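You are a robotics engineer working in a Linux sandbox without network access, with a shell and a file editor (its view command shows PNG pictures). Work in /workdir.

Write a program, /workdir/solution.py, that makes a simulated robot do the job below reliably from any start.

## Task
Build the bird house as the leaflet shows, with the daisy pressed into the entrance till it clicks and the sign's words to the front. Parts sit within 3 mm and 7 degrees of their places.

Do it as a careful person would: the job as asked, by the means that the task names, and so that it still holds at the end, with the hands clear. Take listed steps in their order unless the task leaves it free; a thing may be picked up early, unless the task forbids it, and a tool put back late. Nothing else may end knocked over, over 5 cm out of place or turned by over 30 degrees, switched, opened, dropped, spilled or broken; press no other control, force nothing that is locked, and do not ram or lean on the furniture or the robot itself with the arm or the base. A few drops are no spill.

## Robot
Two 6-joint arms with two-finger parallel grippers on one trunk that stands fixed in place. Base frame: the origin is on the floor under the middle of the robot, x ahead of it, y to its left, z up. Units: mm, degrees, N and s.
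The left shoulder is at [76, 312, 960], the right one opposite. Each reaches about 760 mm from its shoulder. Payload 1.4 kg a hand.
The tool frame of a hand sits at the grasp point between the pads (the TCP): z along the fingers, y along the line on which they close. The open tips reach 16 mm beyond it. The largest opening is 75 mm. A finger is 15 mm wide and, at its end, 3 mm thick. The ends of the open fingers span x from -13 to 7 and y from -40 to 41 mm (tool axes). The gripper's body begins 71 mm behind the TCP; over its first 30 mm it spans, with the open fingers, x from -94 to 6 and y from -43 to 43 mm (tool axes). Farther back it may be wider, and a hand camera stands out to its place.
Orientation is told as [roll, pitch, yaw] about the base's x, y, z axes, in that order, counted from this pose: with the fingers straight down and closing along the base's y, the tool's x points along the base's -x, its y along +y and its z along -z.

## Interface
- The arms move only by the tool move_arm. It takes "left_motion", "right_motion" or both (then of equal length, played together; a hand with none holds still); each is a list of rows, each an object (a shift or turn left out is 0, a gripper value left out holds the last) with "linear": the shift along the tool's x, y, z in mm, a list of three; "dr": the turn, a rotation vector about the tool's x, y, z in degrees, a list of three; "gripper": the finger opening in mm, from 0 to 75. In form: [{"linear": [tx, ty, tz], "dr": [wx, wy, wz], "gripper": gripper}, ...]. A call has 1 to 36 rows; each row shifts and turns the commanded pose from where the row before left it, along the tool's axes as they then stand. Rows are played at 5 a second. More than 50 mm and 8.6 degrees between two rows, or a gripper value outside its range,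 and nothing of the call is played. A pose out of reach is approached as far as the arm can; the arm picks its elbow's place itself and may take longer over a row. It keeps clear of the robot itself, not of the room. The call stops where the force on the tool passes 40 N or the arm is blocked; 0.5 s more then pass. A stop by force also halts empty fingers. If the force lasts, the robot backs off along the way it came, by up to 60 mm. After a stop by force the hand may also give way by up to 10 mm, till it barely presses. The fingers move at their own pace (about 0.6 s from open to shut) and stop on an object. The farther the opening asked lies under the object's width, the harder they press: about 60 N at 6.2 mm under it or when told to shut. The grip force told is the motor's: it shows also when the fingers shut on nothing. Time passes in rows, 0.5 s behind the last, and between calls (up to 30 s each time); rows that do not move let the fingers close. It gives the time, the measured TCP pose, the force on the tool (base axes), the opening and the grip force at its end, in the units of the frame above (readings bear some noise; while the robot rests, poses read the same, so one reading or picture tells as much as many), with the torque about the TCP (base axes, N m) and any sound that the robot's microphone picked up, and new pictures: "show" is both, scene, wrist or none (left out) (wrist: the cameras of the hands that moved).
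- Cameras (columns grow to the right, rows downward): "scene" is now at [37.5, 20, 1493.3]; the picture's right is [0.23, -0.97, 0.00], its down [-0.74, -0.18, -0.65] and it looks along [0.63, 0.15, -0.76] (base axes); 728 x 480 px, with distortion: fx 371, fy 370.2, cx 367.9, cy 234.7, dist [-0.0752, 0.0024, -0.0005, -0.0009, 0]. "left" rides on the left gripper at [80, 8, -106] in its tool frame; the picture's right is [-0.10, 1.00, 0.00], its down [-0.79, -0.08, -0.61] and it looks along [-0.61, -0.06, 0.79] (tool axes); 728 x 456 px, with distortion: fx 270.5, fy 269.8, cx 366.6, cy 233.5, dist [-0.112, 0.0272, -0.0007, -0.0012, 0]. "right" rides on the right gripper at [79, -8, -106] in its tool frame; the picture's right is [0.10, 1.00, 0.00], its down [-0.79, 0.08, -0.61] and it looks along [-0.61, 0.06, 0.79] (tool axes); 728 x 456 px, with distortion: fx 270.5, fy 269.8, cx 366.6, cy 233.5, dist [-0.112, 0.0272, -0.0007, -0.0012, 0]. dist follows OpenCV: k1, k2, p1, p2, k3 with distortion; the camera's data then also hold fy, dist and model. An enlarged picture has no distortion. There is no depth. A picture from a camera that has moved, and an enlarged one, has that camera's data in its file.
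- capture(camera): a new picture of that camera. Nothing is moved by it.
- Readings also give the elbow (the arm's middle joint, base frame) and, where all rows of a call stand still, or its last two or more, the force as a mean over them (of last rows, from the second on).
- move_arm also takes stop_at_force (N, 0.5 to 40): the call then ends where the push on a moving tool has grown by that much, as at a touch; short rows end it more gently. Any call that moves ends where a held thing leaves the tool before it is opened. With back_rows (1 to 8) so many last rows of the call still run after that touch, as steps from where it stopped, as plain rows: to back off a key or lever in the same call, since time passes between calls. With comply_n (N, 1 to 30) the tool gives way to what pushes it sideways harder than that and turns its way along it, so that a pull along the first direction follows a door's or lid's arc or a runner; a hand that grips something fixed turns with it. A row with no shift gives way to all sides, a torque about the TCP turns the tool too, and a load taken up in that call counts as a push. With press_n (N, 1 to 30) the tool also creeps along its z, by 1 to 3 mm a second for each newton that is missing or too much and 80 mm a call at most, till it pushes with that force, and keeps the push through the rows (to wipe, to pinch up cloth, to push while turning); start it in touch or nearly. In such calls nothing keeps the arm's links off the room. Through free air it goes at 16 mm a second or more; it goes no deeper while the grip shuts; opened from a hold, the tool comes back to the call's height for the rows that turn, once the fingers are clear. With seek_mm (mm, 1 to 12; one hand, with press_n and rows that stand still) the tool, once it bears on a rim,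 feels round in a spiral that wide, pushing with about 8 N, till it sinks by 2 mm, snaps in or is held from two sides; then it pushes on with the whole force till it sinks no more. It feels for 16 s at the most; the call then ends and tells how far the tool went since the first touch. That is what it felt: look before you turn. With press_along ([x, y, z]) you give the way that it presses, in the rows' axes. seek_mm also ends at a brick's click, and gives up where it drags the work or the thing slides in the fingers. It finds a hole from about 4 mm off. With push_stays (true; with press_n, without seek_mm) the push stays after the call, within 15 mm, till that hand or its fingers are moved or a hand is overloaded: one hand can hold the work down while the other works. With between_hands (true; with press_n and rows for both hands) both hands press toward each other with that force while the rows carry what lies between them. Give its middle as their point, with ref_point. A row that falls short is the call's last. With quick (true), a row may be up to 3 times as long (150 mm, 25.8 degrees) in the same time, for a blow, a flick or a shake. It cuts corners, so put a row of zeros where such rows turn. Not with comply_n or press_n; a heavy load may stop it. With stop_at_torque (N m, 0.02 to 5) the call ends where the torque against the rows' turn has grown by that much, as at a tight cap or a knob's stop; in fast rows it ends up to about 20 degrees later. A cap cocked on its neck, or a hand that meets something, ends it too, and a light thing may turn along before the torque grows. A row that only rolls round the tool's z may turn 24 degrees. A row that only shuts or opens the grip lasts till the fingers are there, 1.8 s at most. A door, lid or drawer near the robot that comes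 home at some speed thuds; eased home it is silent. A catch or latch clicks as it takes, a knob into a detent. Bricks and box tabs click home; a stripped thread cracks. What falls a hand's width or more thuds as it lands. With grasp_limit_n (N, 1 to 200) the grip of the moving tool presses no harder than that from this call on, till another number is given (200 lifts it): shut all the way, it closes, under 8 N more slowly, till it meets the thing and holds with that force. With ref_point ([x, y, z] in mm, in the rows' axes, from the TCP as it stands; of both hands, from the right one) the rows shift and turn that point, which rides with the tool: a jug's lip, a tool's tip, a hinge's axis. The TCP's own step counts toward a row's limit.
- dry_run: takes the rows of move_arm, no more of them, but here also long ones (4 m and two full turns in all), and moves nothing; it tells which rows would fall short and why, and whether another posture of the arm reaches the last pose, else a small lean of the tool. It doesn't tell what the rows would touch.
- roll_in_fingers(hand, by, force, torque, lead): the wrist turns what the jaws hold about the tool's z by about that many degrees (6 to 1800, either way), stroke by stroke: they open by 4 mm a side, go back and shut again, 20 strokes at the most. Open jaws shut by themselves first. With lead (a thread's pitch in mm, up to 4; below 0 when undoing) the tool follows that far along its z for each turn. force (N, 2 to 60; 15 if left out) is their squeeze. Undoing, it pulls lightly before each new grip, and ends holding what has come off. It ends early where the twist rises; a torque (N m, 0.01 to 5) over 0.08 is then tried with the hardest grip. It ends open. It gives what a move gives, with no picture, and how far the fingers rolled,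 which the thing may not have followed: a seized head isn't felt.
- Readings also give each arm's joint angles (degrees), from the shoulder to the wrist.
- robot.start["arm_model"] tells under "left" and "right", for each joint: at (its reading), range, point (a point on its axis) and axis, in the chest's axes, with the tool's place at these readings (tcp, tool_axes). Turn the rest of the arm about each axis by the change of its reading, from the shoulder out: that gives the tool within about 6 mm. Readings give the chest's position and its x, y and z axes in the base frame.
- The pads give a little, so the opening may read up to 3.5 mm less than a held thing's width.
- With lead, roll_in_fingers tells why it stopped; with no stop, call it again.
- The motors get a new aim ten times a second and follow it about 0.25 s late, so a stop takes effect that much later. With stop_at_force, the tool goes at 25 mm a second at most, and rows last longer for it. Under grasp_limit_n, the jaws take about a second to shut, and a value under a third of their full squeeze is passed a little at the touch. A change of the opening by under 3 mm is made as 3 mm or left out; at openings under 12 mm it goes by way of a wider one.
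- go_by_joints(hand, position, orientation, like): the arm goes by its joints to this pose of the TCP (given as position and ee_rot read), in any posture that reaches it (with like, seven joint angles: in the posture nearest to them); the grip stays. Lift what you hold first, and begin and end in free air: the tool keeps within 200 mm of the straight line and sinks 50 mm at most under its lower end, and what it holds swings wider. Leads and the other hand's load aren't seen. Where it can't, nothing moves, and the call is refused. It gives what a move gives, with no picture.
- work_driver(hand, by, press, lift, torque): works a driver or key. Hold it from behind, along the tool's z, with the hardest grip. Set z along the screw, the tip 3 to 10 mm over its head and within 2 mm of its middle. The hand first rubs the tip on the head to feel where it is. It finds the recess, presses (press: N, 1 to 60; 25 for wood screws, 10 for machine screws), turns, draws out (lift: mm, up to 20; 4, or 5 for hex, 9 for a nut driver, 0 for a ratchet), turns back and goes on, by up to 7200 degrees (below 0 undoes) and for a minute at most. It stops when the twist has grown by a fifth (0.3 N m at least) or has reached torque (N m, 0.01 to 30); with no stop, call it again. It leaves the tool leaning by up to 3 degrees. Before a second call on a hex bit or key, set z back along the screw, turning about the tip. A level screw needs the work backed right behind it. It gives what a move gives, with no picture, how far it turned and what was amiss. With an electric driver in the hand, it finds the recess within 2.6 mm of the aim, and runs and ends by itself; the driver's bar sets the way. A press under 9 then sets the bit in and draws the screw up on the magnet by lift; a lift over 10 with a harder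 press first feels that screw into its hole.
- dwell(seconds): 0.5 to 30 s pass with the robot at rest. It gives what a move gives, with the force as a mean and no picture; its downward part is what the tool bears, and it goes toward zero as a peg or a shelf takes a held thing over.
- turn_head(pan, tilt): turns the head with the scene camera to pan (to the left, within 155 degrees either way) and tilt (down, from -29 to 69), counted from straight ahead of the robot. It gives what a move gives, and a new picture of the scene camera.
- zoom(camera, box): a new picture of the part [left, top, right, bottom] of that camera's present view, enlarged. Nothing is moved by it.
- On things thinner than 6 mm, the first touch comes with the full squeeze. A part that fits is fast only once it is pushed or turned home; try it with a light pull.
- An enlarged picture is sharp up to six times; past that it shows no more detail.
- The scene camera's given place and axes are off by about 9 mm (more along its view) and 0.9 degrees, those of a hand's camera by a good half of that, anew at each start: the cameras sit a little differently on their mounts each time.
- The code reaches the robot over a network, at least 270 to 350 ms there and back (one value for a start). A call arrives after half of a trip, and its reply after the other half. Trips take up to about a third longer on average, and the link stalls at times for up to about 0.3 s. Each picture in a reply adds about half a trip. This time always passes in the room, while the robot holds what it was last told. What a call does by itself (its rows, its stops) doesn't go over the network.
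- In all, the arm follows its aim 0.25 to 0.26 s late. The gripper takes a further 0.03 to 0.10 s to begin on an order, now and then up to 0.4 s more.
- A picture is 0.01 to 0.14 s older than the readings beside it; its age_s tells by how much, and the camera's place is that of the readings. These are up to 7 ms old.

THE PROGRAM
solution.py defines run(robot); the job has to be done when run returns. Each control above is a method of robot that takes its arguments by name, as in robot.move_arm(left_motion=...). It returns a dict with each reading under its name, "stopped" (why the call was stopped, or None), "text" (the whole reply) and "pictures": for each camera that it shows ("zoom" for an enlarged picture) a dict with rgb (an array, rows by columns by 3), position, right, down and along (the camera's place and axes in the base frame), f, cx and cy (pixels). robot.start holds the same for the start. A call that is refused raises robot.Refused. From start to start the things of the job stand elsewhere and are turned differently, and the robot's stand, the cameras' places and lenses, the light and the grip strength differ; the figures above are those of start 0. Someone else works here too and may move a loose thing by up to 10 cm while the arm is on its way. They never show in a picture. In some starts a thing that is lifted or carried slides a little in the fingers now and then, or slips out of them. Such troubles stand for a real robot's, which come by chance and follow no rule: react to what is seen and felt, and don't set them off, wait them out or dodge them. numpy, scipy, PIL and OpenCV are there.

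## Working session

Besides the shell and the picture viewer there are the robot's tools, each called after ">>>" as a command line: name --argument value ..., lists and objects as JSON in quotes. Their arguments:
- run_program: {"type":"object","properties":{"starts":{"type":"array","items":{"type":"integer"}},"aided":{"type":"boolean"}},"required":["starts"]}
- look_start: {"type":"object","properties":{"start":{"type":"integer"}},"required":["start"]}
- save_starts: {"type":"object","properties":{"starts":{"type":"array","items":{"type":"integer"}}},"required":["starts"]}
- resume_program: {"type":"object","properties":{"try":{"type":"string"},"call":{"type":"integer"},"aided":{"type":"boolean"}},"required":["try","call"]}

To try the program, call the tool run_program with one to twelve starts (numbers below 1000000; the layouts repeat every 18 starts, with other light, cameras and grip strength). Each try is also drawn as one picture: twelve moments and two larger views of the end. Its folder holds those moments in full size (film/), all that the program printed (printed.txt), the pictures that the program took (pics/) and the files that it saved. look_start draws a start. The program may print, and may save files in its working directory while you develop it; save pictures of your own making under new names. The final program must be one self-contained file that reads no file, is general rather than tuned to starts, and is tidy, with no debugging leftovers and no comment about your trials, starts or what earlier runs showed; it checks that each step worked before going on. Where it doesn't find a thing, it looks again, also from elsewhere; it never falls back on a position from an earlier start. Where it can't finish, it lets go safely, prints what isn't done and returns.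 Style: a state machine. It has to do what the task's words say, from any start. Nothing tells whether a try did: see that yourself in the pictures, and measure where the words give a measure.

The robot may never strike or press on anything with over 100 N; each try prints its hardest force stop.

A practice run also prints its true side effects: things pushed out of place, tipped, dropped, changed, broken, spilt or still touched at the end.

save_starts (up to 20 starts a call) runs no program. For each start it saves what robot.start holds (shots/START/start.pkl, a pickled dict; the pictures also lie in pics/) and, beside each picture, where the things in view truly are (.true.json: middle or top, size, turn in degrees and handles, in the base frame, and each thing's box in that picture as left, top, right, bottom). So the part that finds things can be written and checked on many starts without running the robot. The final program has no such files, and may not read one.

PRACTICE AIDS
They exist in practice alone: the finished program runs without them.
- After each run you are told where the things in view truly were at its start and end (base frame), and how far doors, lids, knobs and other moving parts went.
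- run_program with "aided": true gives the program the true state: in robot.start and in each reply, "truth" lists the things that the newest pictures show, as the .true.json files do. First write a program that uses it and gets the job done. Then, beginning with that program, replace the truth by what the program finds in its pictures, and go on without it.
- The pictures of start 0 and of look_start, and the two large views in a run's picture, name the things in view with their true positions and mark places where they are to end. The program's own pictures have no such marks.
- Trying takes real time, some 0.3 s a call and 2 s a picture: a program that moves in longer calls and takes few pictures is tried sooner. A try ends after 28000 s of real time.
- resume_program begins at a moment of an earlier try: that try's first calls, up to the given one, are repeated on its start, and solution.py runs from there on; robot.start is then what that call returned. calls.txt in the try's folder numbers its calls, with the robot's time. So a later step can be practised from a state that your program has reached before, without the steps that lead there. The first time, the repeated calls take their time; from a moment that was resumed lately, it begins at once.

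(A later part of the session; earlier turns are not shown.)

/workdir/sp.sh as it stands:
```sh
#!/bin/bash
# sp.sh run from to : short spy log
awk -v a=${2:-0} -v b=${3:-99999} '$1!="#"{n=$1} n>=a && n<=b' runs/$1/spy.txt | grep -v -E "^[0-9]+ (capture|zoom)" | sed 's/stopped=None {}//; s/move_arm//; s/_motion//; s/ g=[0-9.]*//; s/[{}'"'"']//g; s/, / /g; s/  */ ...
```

```bash
cd /workdir; ./sp.sh 043_start229 596 760 150 | grep -v "^# felt" | awk '/^#/ || NR<30 || /gap=[0-3]\.|stopped=/' | cut -c1-150 | head -150
```

```text
596 right: 36 t=1177.2 p=[324.8 -181.8 844.1] r=[9.6 -13.2 42.5] f=[-1.5 -0.9 -0.1] gap=4.2 
597 right: 12 t=1180.5 p=[358.6 -118.8 852.7] r=[2.1 -30.2 87.3] f=[-1.5 -0.4 0.3] gap=4.2 
# mouth [[3.5 0.7 41.8] [3.5 0.2 42.0]] rot [-0. -0.3 -0.8] lag [-1.4 -0.3 -0.2]
# insert fence 11 R5/30
600 right: 5 t=1185.0 p=[359.1 -114.9 830.9] r=[2.2 -30.7 88.1] f=[-2.7 -0.6 0.5] gap=4.2 
601 right: 4 t=1186.7 p=[360.2 -114.4 822.3] r=[2.1 -30.7 88.2] f=[0.5 -0.7 0.6] gap=4.2 
# mouth [[-1.8 1.0 11.7] [-1.8 1.2 11.7]] rot [0.1 0. 0.4] lag [0.5 1.3 0.7]
604 right: 1 t=1190.3 p=[357.5 -115.8 820.7] r=[2.4 -30.6 87.6] f=[1.5 0.7 -0.6] gap=4.2 
605 right: 4 t=1192.0 p=[359.2 -115.8 813.4] r=[2.2 -30.8 87.7] f=[-1.6 -1.4 0.3] gap=4.2 
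# Setback: the fence has slid in the fingers.
# recover fence 11 R5/30
608 right: 4 t=1195.9 p=[359.0 -115.5 813.5] r=[2.1 -30.8 87.8] f=[0.2 0.1 -0.6] gap=4.2 
609 right: 5 t=1197.8 p=[356.9 -117.1 827.3] r=[2.8 -30.5 87.4] f=[3.9 1.8 -1.0] gap=4.2 
# survey fence 11 R5/30
610 right: 36 t=1206.9 p=[264.5 -478.5 992.8] r=[4.2 -7.5 -27.6] f=[-2.6 3.4 -2.2] gap=4.2 
611 right: 7 t=1209.1 p=[194.8 -524.1 1018.2] r=[0.4 -5.0 -54.9] f=[1.5 -1.0 1.7] gap=4.2 
612 turn_head pan: 0 tilt: 52 t=1210.5 p=[194.8 -524.1 1018.1] r=[0.4 -5.0 -54.9] f=[0.3 0.4 0.2] gap=4.2 
# choose fence None
# steady fence 11 R5/0.0
# carry fence 11 R5/0.0
615 right: 36 t=1221.2 p=[377.3 -171.7 900.0] r=[2.7 -17.5 72.1] f=[-4.7 -2.0 -1.0] gap=4.1 
616 right: 4 t=1222.8 p=[358.9 -115.6 884.4] r=[1.6 -19.7 87.3] f=[-1.3 -1.7 -0.2] gap=4.1 
# mouth [[0.5 0.7 45.7] [0.5 0.2 45.7]] rot [ 0. -0.1 -0.7] lag [0.1 0. 1.1]
# insert fence 11 R5/0.0
619 right: 5 t=1227.2 p=[359.8 -113.7 858.8] r=[1.2 -19.7 88.1] f=[-3.0 -2.1 0.4] gap=4.1 
620 right: 4 t=1228.9 p=[360.0 -114.8 848.4] r=[1.4 -19.8 88.2] f=[-0.1 -0.5 0.5] gap=4.1 
# mouth [[-1.1 0.6 9.6] [-1.1 0.7 9.6]] rot [-0.1 -0.1 0.1] lag [0.4 1.4 0.8]
623 right: 2 t=1232.8 p=[358.4 -115.9 849.7] r=[1.7 -19.6 88.0] f=[2.6 2.2 0.3] gap=4.1 
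624 right: 4 t=1234.5 p=[358.7 -115.7 842.6] r=[1.3 -19.8 88.2] f=[0.3 -0.6 0.8] gap=4.1 
# mouth [[0.2 -0.4 3.9] [0.2 -0.0 4.1]] rot [ 0.7 -0.3 0.6] lag [0.7 0.9 1.1]
# lead -2.6 -> [-0.4 -0.4 -2.3 -0.1 0.1 0.2]
# lead -5.5 -> [-0.7 0. -4.9 -0.1 0.1 0.1]
# push_home [-0.7 -0.2 -8.2 -0.3 0. 0.2]
# Setback: the fence sticks on its way in.
# recover fence 11 R5/0.0
# survey fence 11 R5/0.0
# choose fence None
# steady fence 11 R5/0.0
# carry fence 11 R5/0.0
641 right: 36 t=1272.9 p=[377.6 -172.5 900.9] r=[3.0 -17.6 72.0] f=[-2.3 -1.3 0.0] gap=3.8 
642 right: 4 t=1274.6 p=[360.0 -115.6 884.4] r=[1.6 -19.8 87.3] f=[-1.7 -2.2 0.4] gap=3.8 
# mouth [[0.5 1.9 46.6] [0.5 1.4 46.7]] rot [-0.2 -0.1 -0.8] lag [-0.2 1. 0.9]
# insert fence 11 R5/0.0
645 right: 5 t=1279.2 p=[358.5 -115.2 857.9] r=[1.4 -19.8 88.2] f=[-0.2 0.7 1.1] gap=3.8 
646 right: 4 t=1280.9 p=[358.5 -114.3 848.8] r=[1.4 -19.8 88.2] f=[0.0 -0.4 -0.2] gap=3.8 
# mouth [[2.2 -0.1 7.3] [2.2 0.2 7.5]] rot [ 0.4 -0.2 0.4] lag [0.9 1.1 1.7]
649 right: 2 t=1284.9 p=[357.0 -113.5 852.2] r=[2.2 -19.9 87.8] f=[-1.0 -1.3 -0.5] gap=3.8 
650 right: 4 t=1286.6 p=[358.6 -112.5 843.9] r=[2.0 -20.1 87.8] f=[-1.5 0.0 -0.9] gap=3.8 
# mouth [[-3.6 -0.4 5.7] [-3.6 -0.1 5.6]] rot [0.2 0.1 0.5] lag [0.5 0.8 0.9]
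653 right: 4 t=1290.5 p=[357.7 -115.0 847.8] r=[2.7 -19.9 87.2] f=[5.0 1.9 -0.2] gap=3.8 
654 right: 4 t=1292.2 p=[358.4 -115.2 842.2] r=[2.3 -20.2 87.3] f=[-0.8 0.8 0.1] gap=3.8 
# mouth [[-0.6 -1.6 3.3] [-0.6 -1.7 3.1]] rot [-0.6 0.3 -0.1] lag [1.3 0.3 1. ]
657 right: 4 t=1296.2 p=[358.9 -115.5 836.7] r=[1.6 -19.9 87.6] f=[-0.8 -0.6 -0.3] gap=3.8 
# lead -2.6 -> [ 0.1 -0.3 -2.4 0.1 0. -0.1]
658 right: 2 t=1297.5 p=[359.1 -115.6 833.8] r=[1.6 -19.9 87.6] f=[2.0 1.0 1.3] gap=3.8 
# lead -5.5 -> [ 0.2 -0.1 -5.3 0. -0. -0.1]
659 right: 2 t=1298.8 p=[358.8 -115.7 827.3] r=[1.6 -19.9 87.6] f=[0.4 0.0 1.3] gap=3.8 
660 right: 2 t=1300.0 p=[357.8 -115.9 824.4] r=[1.6 -19.9 87.6] f=[-0.8 0.2 0.9] gap=3.8 
661 right: 2 t=1301.3 p=[359.3 -116.4 821.4] r=[1.6 -19.9 87.6] f=[-1.9 -0.9 0.4] gap=3.8 
662 right: 2 t=1302.6 p=[358.4 -115.7 819.2] r=[1.5 -19.9 87.7] f=[0.9 -0.5 1.4] gap=3.8 
663 right: 1 t=1303.7 p=[358.5 -115.9 819.4] r=[1.5 -19.9 87.6] f=[0.9 0.2 0.5] gap=3.8 
# push_home [ 0.5 -0.6 -8.7 0.1 -0. -0.1]
# Setback: the fence sticks on its way in.
# recover fence 11 R5/0.0
664 right: 4 t=1305.3 p=[358.5 -115.9 819.2] r=[1.5 -19.9 87.6] f=[-0.2 0.9 0.0] gap=3.8 
665 right: 8 t=1307.8 p=[355.8 -117.1 855.4] r=[2.7 -19.7 87.0] f=[0.8 -0.8 -0.7] gap=3.8 
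# survey fence 11 R5/0.0
666 right: 36 t=1316.2 p=[227.1 -495.3 1019.5] r=[1.4 -6.6 -39.9] f=[-1.8 2.1 -3.1] gap=3.8 
667 right: 6 t=1318.3 p=[194.2 -523.2 1019.7] r=[0.1 -4.9 -55.0] f=[-2.7 2.3 -1.9] gap=3.8 
668 turn_head pan: 0 tilt: 52 t=1319.7 p=[194.0 -523.3 1019.8] r=[0.2 -4.9 -55.1] f=[-0.6 0.8 -0.5] gap=3.8 
# choose fence None
# stow fence None
# carry fence None R5/0.0
671 right: 27 t=1329.6 p=[275.9 -271.3 886.0] r=[1.6 -20.0 88.0] f=[1.0 0.0 0.0] gap=3.8 
# mouth [[-0.4 1.3 46.6] [-0.4 0.9 46.6]] rot [-0.1 0.1 -0.6] lag [-0.6 1.2 -0.4]
# insert fence None R5/0.0
674 right: 5 t=1333.5 p=[273.0 -271.6 860.3] r=[1.4 -20.3 89.0] f=[0.1 0.2 0.6] gap=3.8 
675 right: 4 t=1335.2 p=[274.3 -271.0 850.8] r=[1.3 -20.3 89.1] f=[-0.3 0.0 1.1] gap=3.8 
# mouth [[2.0 0.1 8.7] [2.0 0.6 8.4]] rot [0.6 0.5 0.7] lag [0.8 0.8 0.6]
678 right: 2 t=1338.5 p=[272.2 -267.8 854.4] r=[2.1 -19.9 88.3] f=[-1.2 -0.2 -0.2] gap=3.8 
679 right: 4 t=1340.1 p=[273.9 -268.0 845.9] r=[1.8 -19.9 88.2] f=[0.1 -1.3 0.6] gap=3.8 
# mouth [[-4.0 -0.6 6.6] [-4.0 -0.7 6.6]] rot [-0.1 0.1 -0.2] lag [1.2 0.2 0.5]
682 right: 3 t=1343.6 p=[273.1 -270.4 850.8] r=[2.2 -19.8 88.1] f=[-1.2 -0.3 -0.7] gap=3.8 
683 right: 4 t=1345.3 p=[274.1 -271.2 843.1] r=[1.8 -19.9 88.3] f=[-0.2 0.4 0.2] gap=3.8 
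# mouth [[-0.5 -0.6 3.2] [-0.5 -0.5 3.2]] rot [0. 0.1 0.3] lag [ 1.9 -0.1 0.5]
686 right: 4 t=1349.2 p=[275.1 -272.0 836.9] r=[1.8 -19.9 88.3] f=[-0.1 -0.8 1.5] gap=3.8 
# lead -2.6 -> [ 0.2 0.5 -3. -0. 0.1 0.3]
687 right: 2 t=1350.5 p=[274.5 -271.5 834.2] r=[1.8 -19.9 88.4] f=[-0.5 0.4 1.3] gap=3.8 
# lead -5.5 -> [-0.3 -0.1 -5.7 -0. 0.1 0.4]
688 right: 2 t=1351.8 p=[274.8 -272.0 827.9] r=[1.6 -19.9 88.4] f=[-0.2 -0.6 1.0] gap=3.8 
689 right: 2 t=1353.1 p=[274.3 -271.6 824.5] r=[1.6 -19.9 88.4] f=[0.6 -0.7 0.5] gap=3.8 
690 right: 2 t=1354.4 p=[274.5 -272.4 821.8] r=[1.6 -19.8 88.3] f=[-0.2 -0.1 0.9] gap=3.8 
691 right: 2 t=1355.6 p=[274.4 -272.6 820.3] r=[1.6 -19.7 88.4] f=[-0.3 0.4 3.8] gap=3.8 
692 right: 1 t=1356.7 p=[274.3 -272.9 820.6] r=[1.6 -19.7 88.4] f=[1.4 0.4 -1.2] gap=3.8 
# push_home [ 1.2 -0. -8.3 0.1 -0.1 0.3]
# Setback: the fence sticks on its way in.
# recover fence None R5/0.0
693 right: 4 t=1358.4 p=[274.5 -273.4 820.3] r=[1.5 -19.7 88.4] f=[0.4 1.6 2.0] gap=3.8 
694 right: 8 t=1360.9 p=[272.1 -272.3 858.0] r=[2.2 -19.7 88.3] f=[-1.0 0.0 -1.5] gap=3.8 
# survey fence None R5/0.0
695 right: 27 t=1367.3 p=[194.4 -521.7 1019.2] r=[-0.1 -5.0 -55.0] f=[-0.6 0.6 -1.4] gap=3.8 
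696 turn_head pan: 0 tilt: 52 t=1368.7 p=[194.6 -521.6 1019.2] r=[-0.1 -5.0 -55.0] f=[-0.4 0.7 -0.2] gap=3.8 
# choose fence None
# stow fence None
# carry fence None R5/0.0
699 right: 27 t=1379.4 p=[274.7 -269.6 885.7] r=[2.1 -20.2 87.6] f=[-1.0 -1.5 -1.2] gap=3.8 
# mouth [[-2.1 -0.0 46.5] [-2.1 -0.6 46.3]] rot [-0.4 0.4 -0.9] lag [ 1.4 -0.1 -1. ]
# insert fence None R5/0.0
702 right: 5 t=1383.4 p=[273.5 -271.3 860.9] r=[1.2 -20.2 89.1] f=[-0.2 -0.4 0.3] gap=3.8 
703 right: 4 t=1385.1 p=[274.1 -271.2 851.2] r=[1.1 -20.2 89.1] f=[-0.7 0.3 -0.1] gap=3.8 
704 right: 2 t=1386.4 p=[274.1 -271.3 847.7] r=[1.2 -20.2 89.2] f=[-0.4 0.1 0.8] gap=3.8 
# mouth [[-1.3 -0.4 8.6] [-1.3 0.1 8.3]] rot [0.5 0.4 0.7] lag [ 2.3 -0.5 0.5]
707 right: 2 t=1390.0 p=[273.1 -272.4 851.0] r=[1.9 -19.7 88.0] f=[0.5 -0.6 1.2] gap=3.8 
708 right: 4 t=1391.7 p=[274.5 -272.2 842.6] r=[1.6 -19.7 88.3] f=[-0.2 0.1 0.3] gap=3.8 
# mouth [[-0.4 0.1 3.5] [-0.4 0.0 3.3]] rot [ 0. 0.4 -0.2] lag [ 2.2 -0.5 0.2]
711 right: 4 t=1395.6 p=[274.3 -271.9 836.6] r=[1.4 -19.4 88.3] f=[0.3 -1.1 1.7] gap=3.8 
# lead -2.6 -> [-0.5 0.2 -2.7 0.2 0.1 -0.3]
712 right: 2 t=1396.9 p=[274.2 -272.5 834.1] r=[1.5 -19.4 88.3] f=[-0.1 0.7 0.4] gap=3.8 
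# lead -5.5 -> [ 0.1 -0.1 -5.2 0.1 0.1 -0.2]
713 right: 2 t=1398.2 p=[273.9 -272.3 829.2] r=[1.4 -19.4 88.3] f=[0.6 0.4 -0.1] gap=3.8 
714 right: 2 t=1399.5 p=[273.8 -272.3 827.0] r=[1.3 -19.4 88.3] f=[-0.1 0.0 0.1] gap=3.8 
715 right: 2 t=1400.8 p=[273.7 -272.2 824.1] r=[1.5 -19.4 88.3] f=[0.1 -1.4 0.3] gap=3.8 
716 right: 2 t=1402.1 p=[273.3 -272.6 822.2] r=[1.4 -19.4 88.3] f=[0.0 0.7 0.5] gap=3.8 
717 right: 2 t=1403.3 p=[273.4 -272.0 821.5] r=[1.4 -19.4 88.4] f=[-3.5 -0.6 4.3] gap=3.8 
718 right: 4 t=1405.0 p=[273.3 -272.1 821.2] r=[1.5 -19.5 88.2] f=[-2.8 -1.4 8.5] gap=3.8 
719 right: 4 t=1406.7 p=[273.4 -272.4 821.7] r=[1.5 -19.6 88.1] f=[1.1 0.8 -0.4] gap=3.8 
# push_home [-0.3 -0.7 -6.5 0.1 0.3 -0.4]
# Setback: the fence sticks on its way in.
# recover fence None R5/0.0
720 right: 4 t=1408.3 p=[273.4 -272.2 821.6] r=[1.5 -19.6 88.2] f=[0.8 -0.8 0.4] gap=3.8 
721 right: 7 t=1410.6 p=[271.5 -271.6 858.8] r=[2.1 -19.5 88.1] f=[1.7 -1.7 -0.3] gap=3.8 
# survey fence None R5/0.0
722 right: 27 t=1417.1 p=[193.9 -522.4 1018.8] r=[0.0 -4.9 -54.9] f=[-0.9 2.1 -1.7] gap=3.8 
723 turn_head pan: 0 tilt: 52 t=1418.5 p=[194.0 -522.3 1018.9] r=[0.0 -4.9 -54.9] f=[-1.1 0.5 -0.7] gap=3.8 
# choose fence None
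# stow fence None
726 right: 10 t=1425.9 p=[192.6 -520.9 841.6] r=[0.0 -5.1 -55.2] f=[-0.2 -0.9 1.4] gap=3.8 
727 right: 5 t=1427.8 p=[192.1 -520.4 829.9] r=[0.0 -5.1 -55.1] f=[-0.2 0.1 0.3] gap=3.8 
728 right: 1 t=1429.1 p=[192.1 -520.9 829.3] r=[0.0 -5.3 -55.1] f=[0.1 0.4 0.3] gap=13.0 stopped=None heard: thudheard: thud
729 right: 9 t=1431.8 p=[191.1 -518.0 886.0] r=[0.1 -4.7 -55.0] f=[-0.5 2.0 -0.8] gap=13.0 stopped=None heard: thudheard: thud
# survey fence None
# choose fence None
# plan_lift fence None
# search fence None
# survey fence None
# choose fence None
# plan_lift fence None
# search fence None
```

```bash
cd /workdir && ls && wc -l src/*.py && cat src/h_job.py
```

```text
__pycache__
bak
dev
dry.sh
dry2.sh
mk.sh
pics
runs
shots
solution.py
sp.sh
src
st.sh
start0
   244 src/a_geometry.py
   225 src/b_vision.py
   230 src/c_parts.py
   312 src/d_arm.py
   223 src/e_plan.py
   459 src/f_scene.py
   525 src/g_hand.py
   251 src/h_job.py
  2469 total


# ---------------------------------------------------------------- the job

PATIENCE = 24  # surveys and setbacks in a row that bring the house no further
GRACE = 6  # so many more serve to put a held part away


class Job:
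    """The state machine: each state is a method that gives the next one."""

    def __init__(self, robot):
        self.link = Link(robot)
        self.scene = Scene(self.link)
        self.hands = [Hand(self.link, name, self.scene) for name in ("left", "right")]
        for hand, other in zip(self.hands, self.hands[::-1]):
            hand.other = other
        self.unready = list(self.hands)
        self.part = self.plan = self.steadying = self.righting = self.base = None
        self.fruitless, self.fewest_open, self.leeway, self.roof_lifts = 0, len(STEPS), 1.0, 0

    def run(self, state):
        while state:
            try:
                state = state()
            except Trouble as trouble:
                print(f"Setback: {trouble}.")
                self.fruitless += 1
                state = self.recover if self.fruitless < PATIENCE + GRACE else self.give_up

    @property
    def holder(self):
        return next((hand for hand in self.hands if hand.part), None)

    def survey(self):
        self.fruitless, self.plan = self.fruitless + 1, None
        if self.fruitless > PATIENCE + (GRACE if self.holder else 0):
            return self.give_up
        for hand in self.hands:
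            hand.park()
        self.scene.survey()
        return self.take_bearings if self.unready else self.choose

    def take_bearings(self):
        self.unready[0].take_bearings()
        self.unready.pop(0).park()
        self.scene.origin = np.mean([hand.errors[12:15] for hand in self.hands], 0)
        return self.take_bearings if self.unready else self.survey

    def choose(self):
        """Picks the next step of the leaflet, the part for it and the way to get it there."""
        scene, steps = self.scene, self.scene.open_steps()
        if len(steps) < self.fewest_open:
            self.fruitless, self.fewest_open = 0, len(steps)
        self.righting = None if self.holder or self.fruitless > PATIENCE / 2 else self.plan_righting()
        if self.righting:
            return self.set_right
        if not steps:
            return self.finish
        kind, held = STEPS[steps[0]].kind, self.holder and [self.holder.part]
        if held and (held[0].kind is not kind or self.holder.setbacks > 2 or self.fruitless > PATIENCE):
            return self.stow
        can_shove = scene.astray() > 1 and not held and len(steps) < len(STEPS)
        if can_shove and steps[0] <= 4 and scene.astray() > self.leeway:
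            return self.turn_plate
        goal = scene.slot(steps[0])
        if len(steps) == len(STEPS):
            goal = min(map(scene.slot, (2, 3)), key=lambda place: norm(place.pose[:3, 3] - self.hands[0].shoulder))
        parts = held or sorted((part for part in scene.standing() if part.kind is kind and part.step is None),
                               key=lambda part: norm(part.pose[:3, 3] - scene.bases["plate"][:3, 3]))
        if not parts:
            return self.lift_roof if self.plan_lift() else self.search
        for planner in (self.plan_direct, self.plan_by_socket, self.plan_by_rest):
            for self.part in parts:
                self.plan = planner(self.part, goal)
                if self.plan:
                    return self.steady if held else self.pick
            if can_shove:
                return self.turn_plate
        if held:
            return self.stow
        if self.plan_lift():
            return self.lift_roof
        raise Trouble(f"the {kind.name} cannot be brought to its place")

    def plan_lift(self):
        """Plans to take up the loose roof if it may hide a part or be in a hand's way. Gives the plan; or None."""
        scene, roof = self.scene, self.scene.parts[ROOF_STEP]
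        if (roof.pose is None or scene.open_steps()[0] >= ROOF_STEP or self.roof_lifts > 2
                or ROOF.distance(roof.pose, scene.busy_spots()).min() > 120):
            return None
        here = Place(scene, "right", inv(scene.bases["right"]) @ roof.pose, 0)
        self.part, self.plan = roof, self.plan_direct(roof, here)
        return self.plan

    def lift_roof(self):
        """The survey then shows what was under the roof, so that it can be stowed clear of that."""
        self.roof_lifts += 1
        self.plan.arm.take(self.part, self.plan)
        return self.survey

    def search(self):
        """Looks with the hands' cameras for parts that the head's camera does not show."""
        for hand in self.hands:
            hand.look_around()
            hand.park()
        return self.survey

    def stow(self):
        """Gets rid of a held part that cannot go to its place now."""
        hand = self.holder
        self.part, room = hand.part, hand.room()
        stops = self.scene.rests(self.part) + (self.scene.holders(self.part.kind) if hand.setbacks < 5 else [])
        self.plan = min((direct_plan([hand], self.part, stop, room) for stop in stops), key=cost_of, default=None)
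        if self.plan and hand.setbacks < 7:
            return self.carry
        hand.put_down()
        return self.survey

    def plan_direct(self, part, goal):
        hands = sorted(self.hands, key=lambda hand: norm(hand.shoulder - part.pose[:3, 3]))
        if part.kind is not A_DAISY:
            return direct_plan(hands, part, goal, hands[0].room(part))
        gable = self.scene.built(goal.guides[0])
        for hand in hands:
            helper = hand.other
            found = ways(helper, gable.kind, STEADYING, self.scene.pose_of(gable), Z, helper.room(gable), PICK_PLAY)
            for grasp in sorted(found, key=lambda grasp: grasp.cost + found[grasp].cost)[:3]:
                balls = arm_balls(helper, helper.solve([found[grasp].part @ grasp.hand])[0], hand_balls(12))[0]
                if plan := direct_plan([hand], part, goal, Room(self.scene.obstacles(part), balls)):
                    self.steadying = gable, grasp, found[grasp]
                    return plan
        return None

    def plan_by_socket(self, part, goal):
        return detour_plan(self.hands, part, goal, self.scene.sockets(part, goal), self.hands[0].room(part))

    def plan_by_rest(self, part, goal):
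        stops = self.scene.sockets(part, goal) + self.scene.rests(part)
        return detour_plan(self.hands, part, goal, stops, self.hands[0].room(part))

    def plan_righting(self):
        """A hand, and how it can set right a built-in part that is askew; or None."""
        for part, motion in self.scene.askew(min(1.4 + 0.25 * self.fruitless, TOLERANCE)):
            pose = self.scene.pose_of(part)
            options = [(grasp.cost + way.cost, hand, part, grasp, way, motion) for hand in self.hands for grasp, way
                       in ways(hand, part.kind, RIGHTING[part.kind], pose, Z, hand.room(part), PICK_PLAY).items()]
            if options:
                return min(options, key=lambda option: option[0])[1:]
        return None

    def set_right(self):
        hand, *how = self.righting
        hand.set_right(*how)
        return self.survey

    @property
    def two_handed(self):
        return self.part.kind is A_DAISY and self.plan.goal.step is not None

    def turn_plate(self):
        scene = self.scene
        if scene.astray() < 4:
            self.leeway += 0.4
        strokes = [(stroke, hand, handle) for handle in map(scene.built, range(8)) if handle
                   for hand in self.hands if (stroke := hand.stroke(handle, scene.way_home()))]
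        if not strokes:
            raise Trouble("the plate cannot be turned")
        stroke, hand, handle = min(strokes, key=lambda option: option[0][0])
        hand.shove(handle, *stroke[1:])
        return self.survey

    def pick(self):
        self.plan.arm.take(self.part, self.plan)
        return self.steady

    def steady(self):
        """The other hand takes hold of the gable into which the daisy is pressed."""
        if self.two_handed:
            self.plan.arm.other.grasp(*self.steadying)
        return self.carry

    def carry(self):
        self.base = self.plan.arm.carry(self.plan)
        return self.insert

    def insert(self):
        hand = self.plan.arm
        if not self.plan.goal.sink:
            hand.lay_down(self.plan, self.base)
        elif self.two_handed:
            hand.press_home(hand.enter(self.plan, self.base))
            return self.release_both
        else:
            hand.push_home(hand.enter(self.plan, self.base), self.plan.goal.sink)
        return self.release

    def release(self):
        self.plan.arm.let_go(self.plan.grasp, self.plan.place)
        return self.check

    def release_both(self):
        """The click has told that the daisy is fast in the gable."""
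        hand, goal = self.plan.arm, self.plan.goal
        hand.part, self.part.held, self.part.step, self.part.seat = None, False, goal.step, goal.slot
        hand.let_go(self.plan.grasp, self.plan.place)
        hand.other.let_go(*self.steadying[1:], PICK_PLAY)
        return self.survey

    def check(self):
        """Looks, from a second place if need be, whether the part sits as it should."""
        hand, part, goal = self.plan.arm, self.part, self.plan.goal
        seat = hand.sight_seat(part, self.plan)
        if seat is None or not seated(part.kind, goal.slot, seat):
            hand.step_back()
            seat = hand.sight_seat(part, self.plan)
        if seat is None:
            raise Trouble(f"the {part.kind.name} is not to be seen in its place")
        self.scene.settle(part, goal, seat)
        if part.step != goal.step:
            raise Trouble(f"the {part.kind.name} does not sit right")
        return self.survey

    def recover(self):
        if self.holder:
            self.holder.setbacks += 1
            self.holder.taken_by.cost += 1.0
        elif self.plan:
            self.plan.grasp.cost += 1.5
        for hand in sorted(self.hands, key=lambda hand: not hand.part):
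            hand.back_off()
        return self.survey

    def finish(self):
        undone = [STEPS[step].kind.name for step in self.scene.open_steps()]
        undone += [f"setting the {part.kind.name} straight" for part, _ in self.scene.askew(TOLERANCE)]
        print(f"Not done: {', '.join(undone)}." if undone else "The bird house is built.")

    def give_up(self):
        for hand in self.hands:
            for action in (hand.back_off, hand.park, *[hand.put_down, hand.park] * bool(hand.part)):
                try:
                    action()
                except Trouble as trouble:
                    print(f"While letting go: {trouble}.")
        return self.finish


def run(robot):
    job = Job(robot)
    job.run(job.survey)
```

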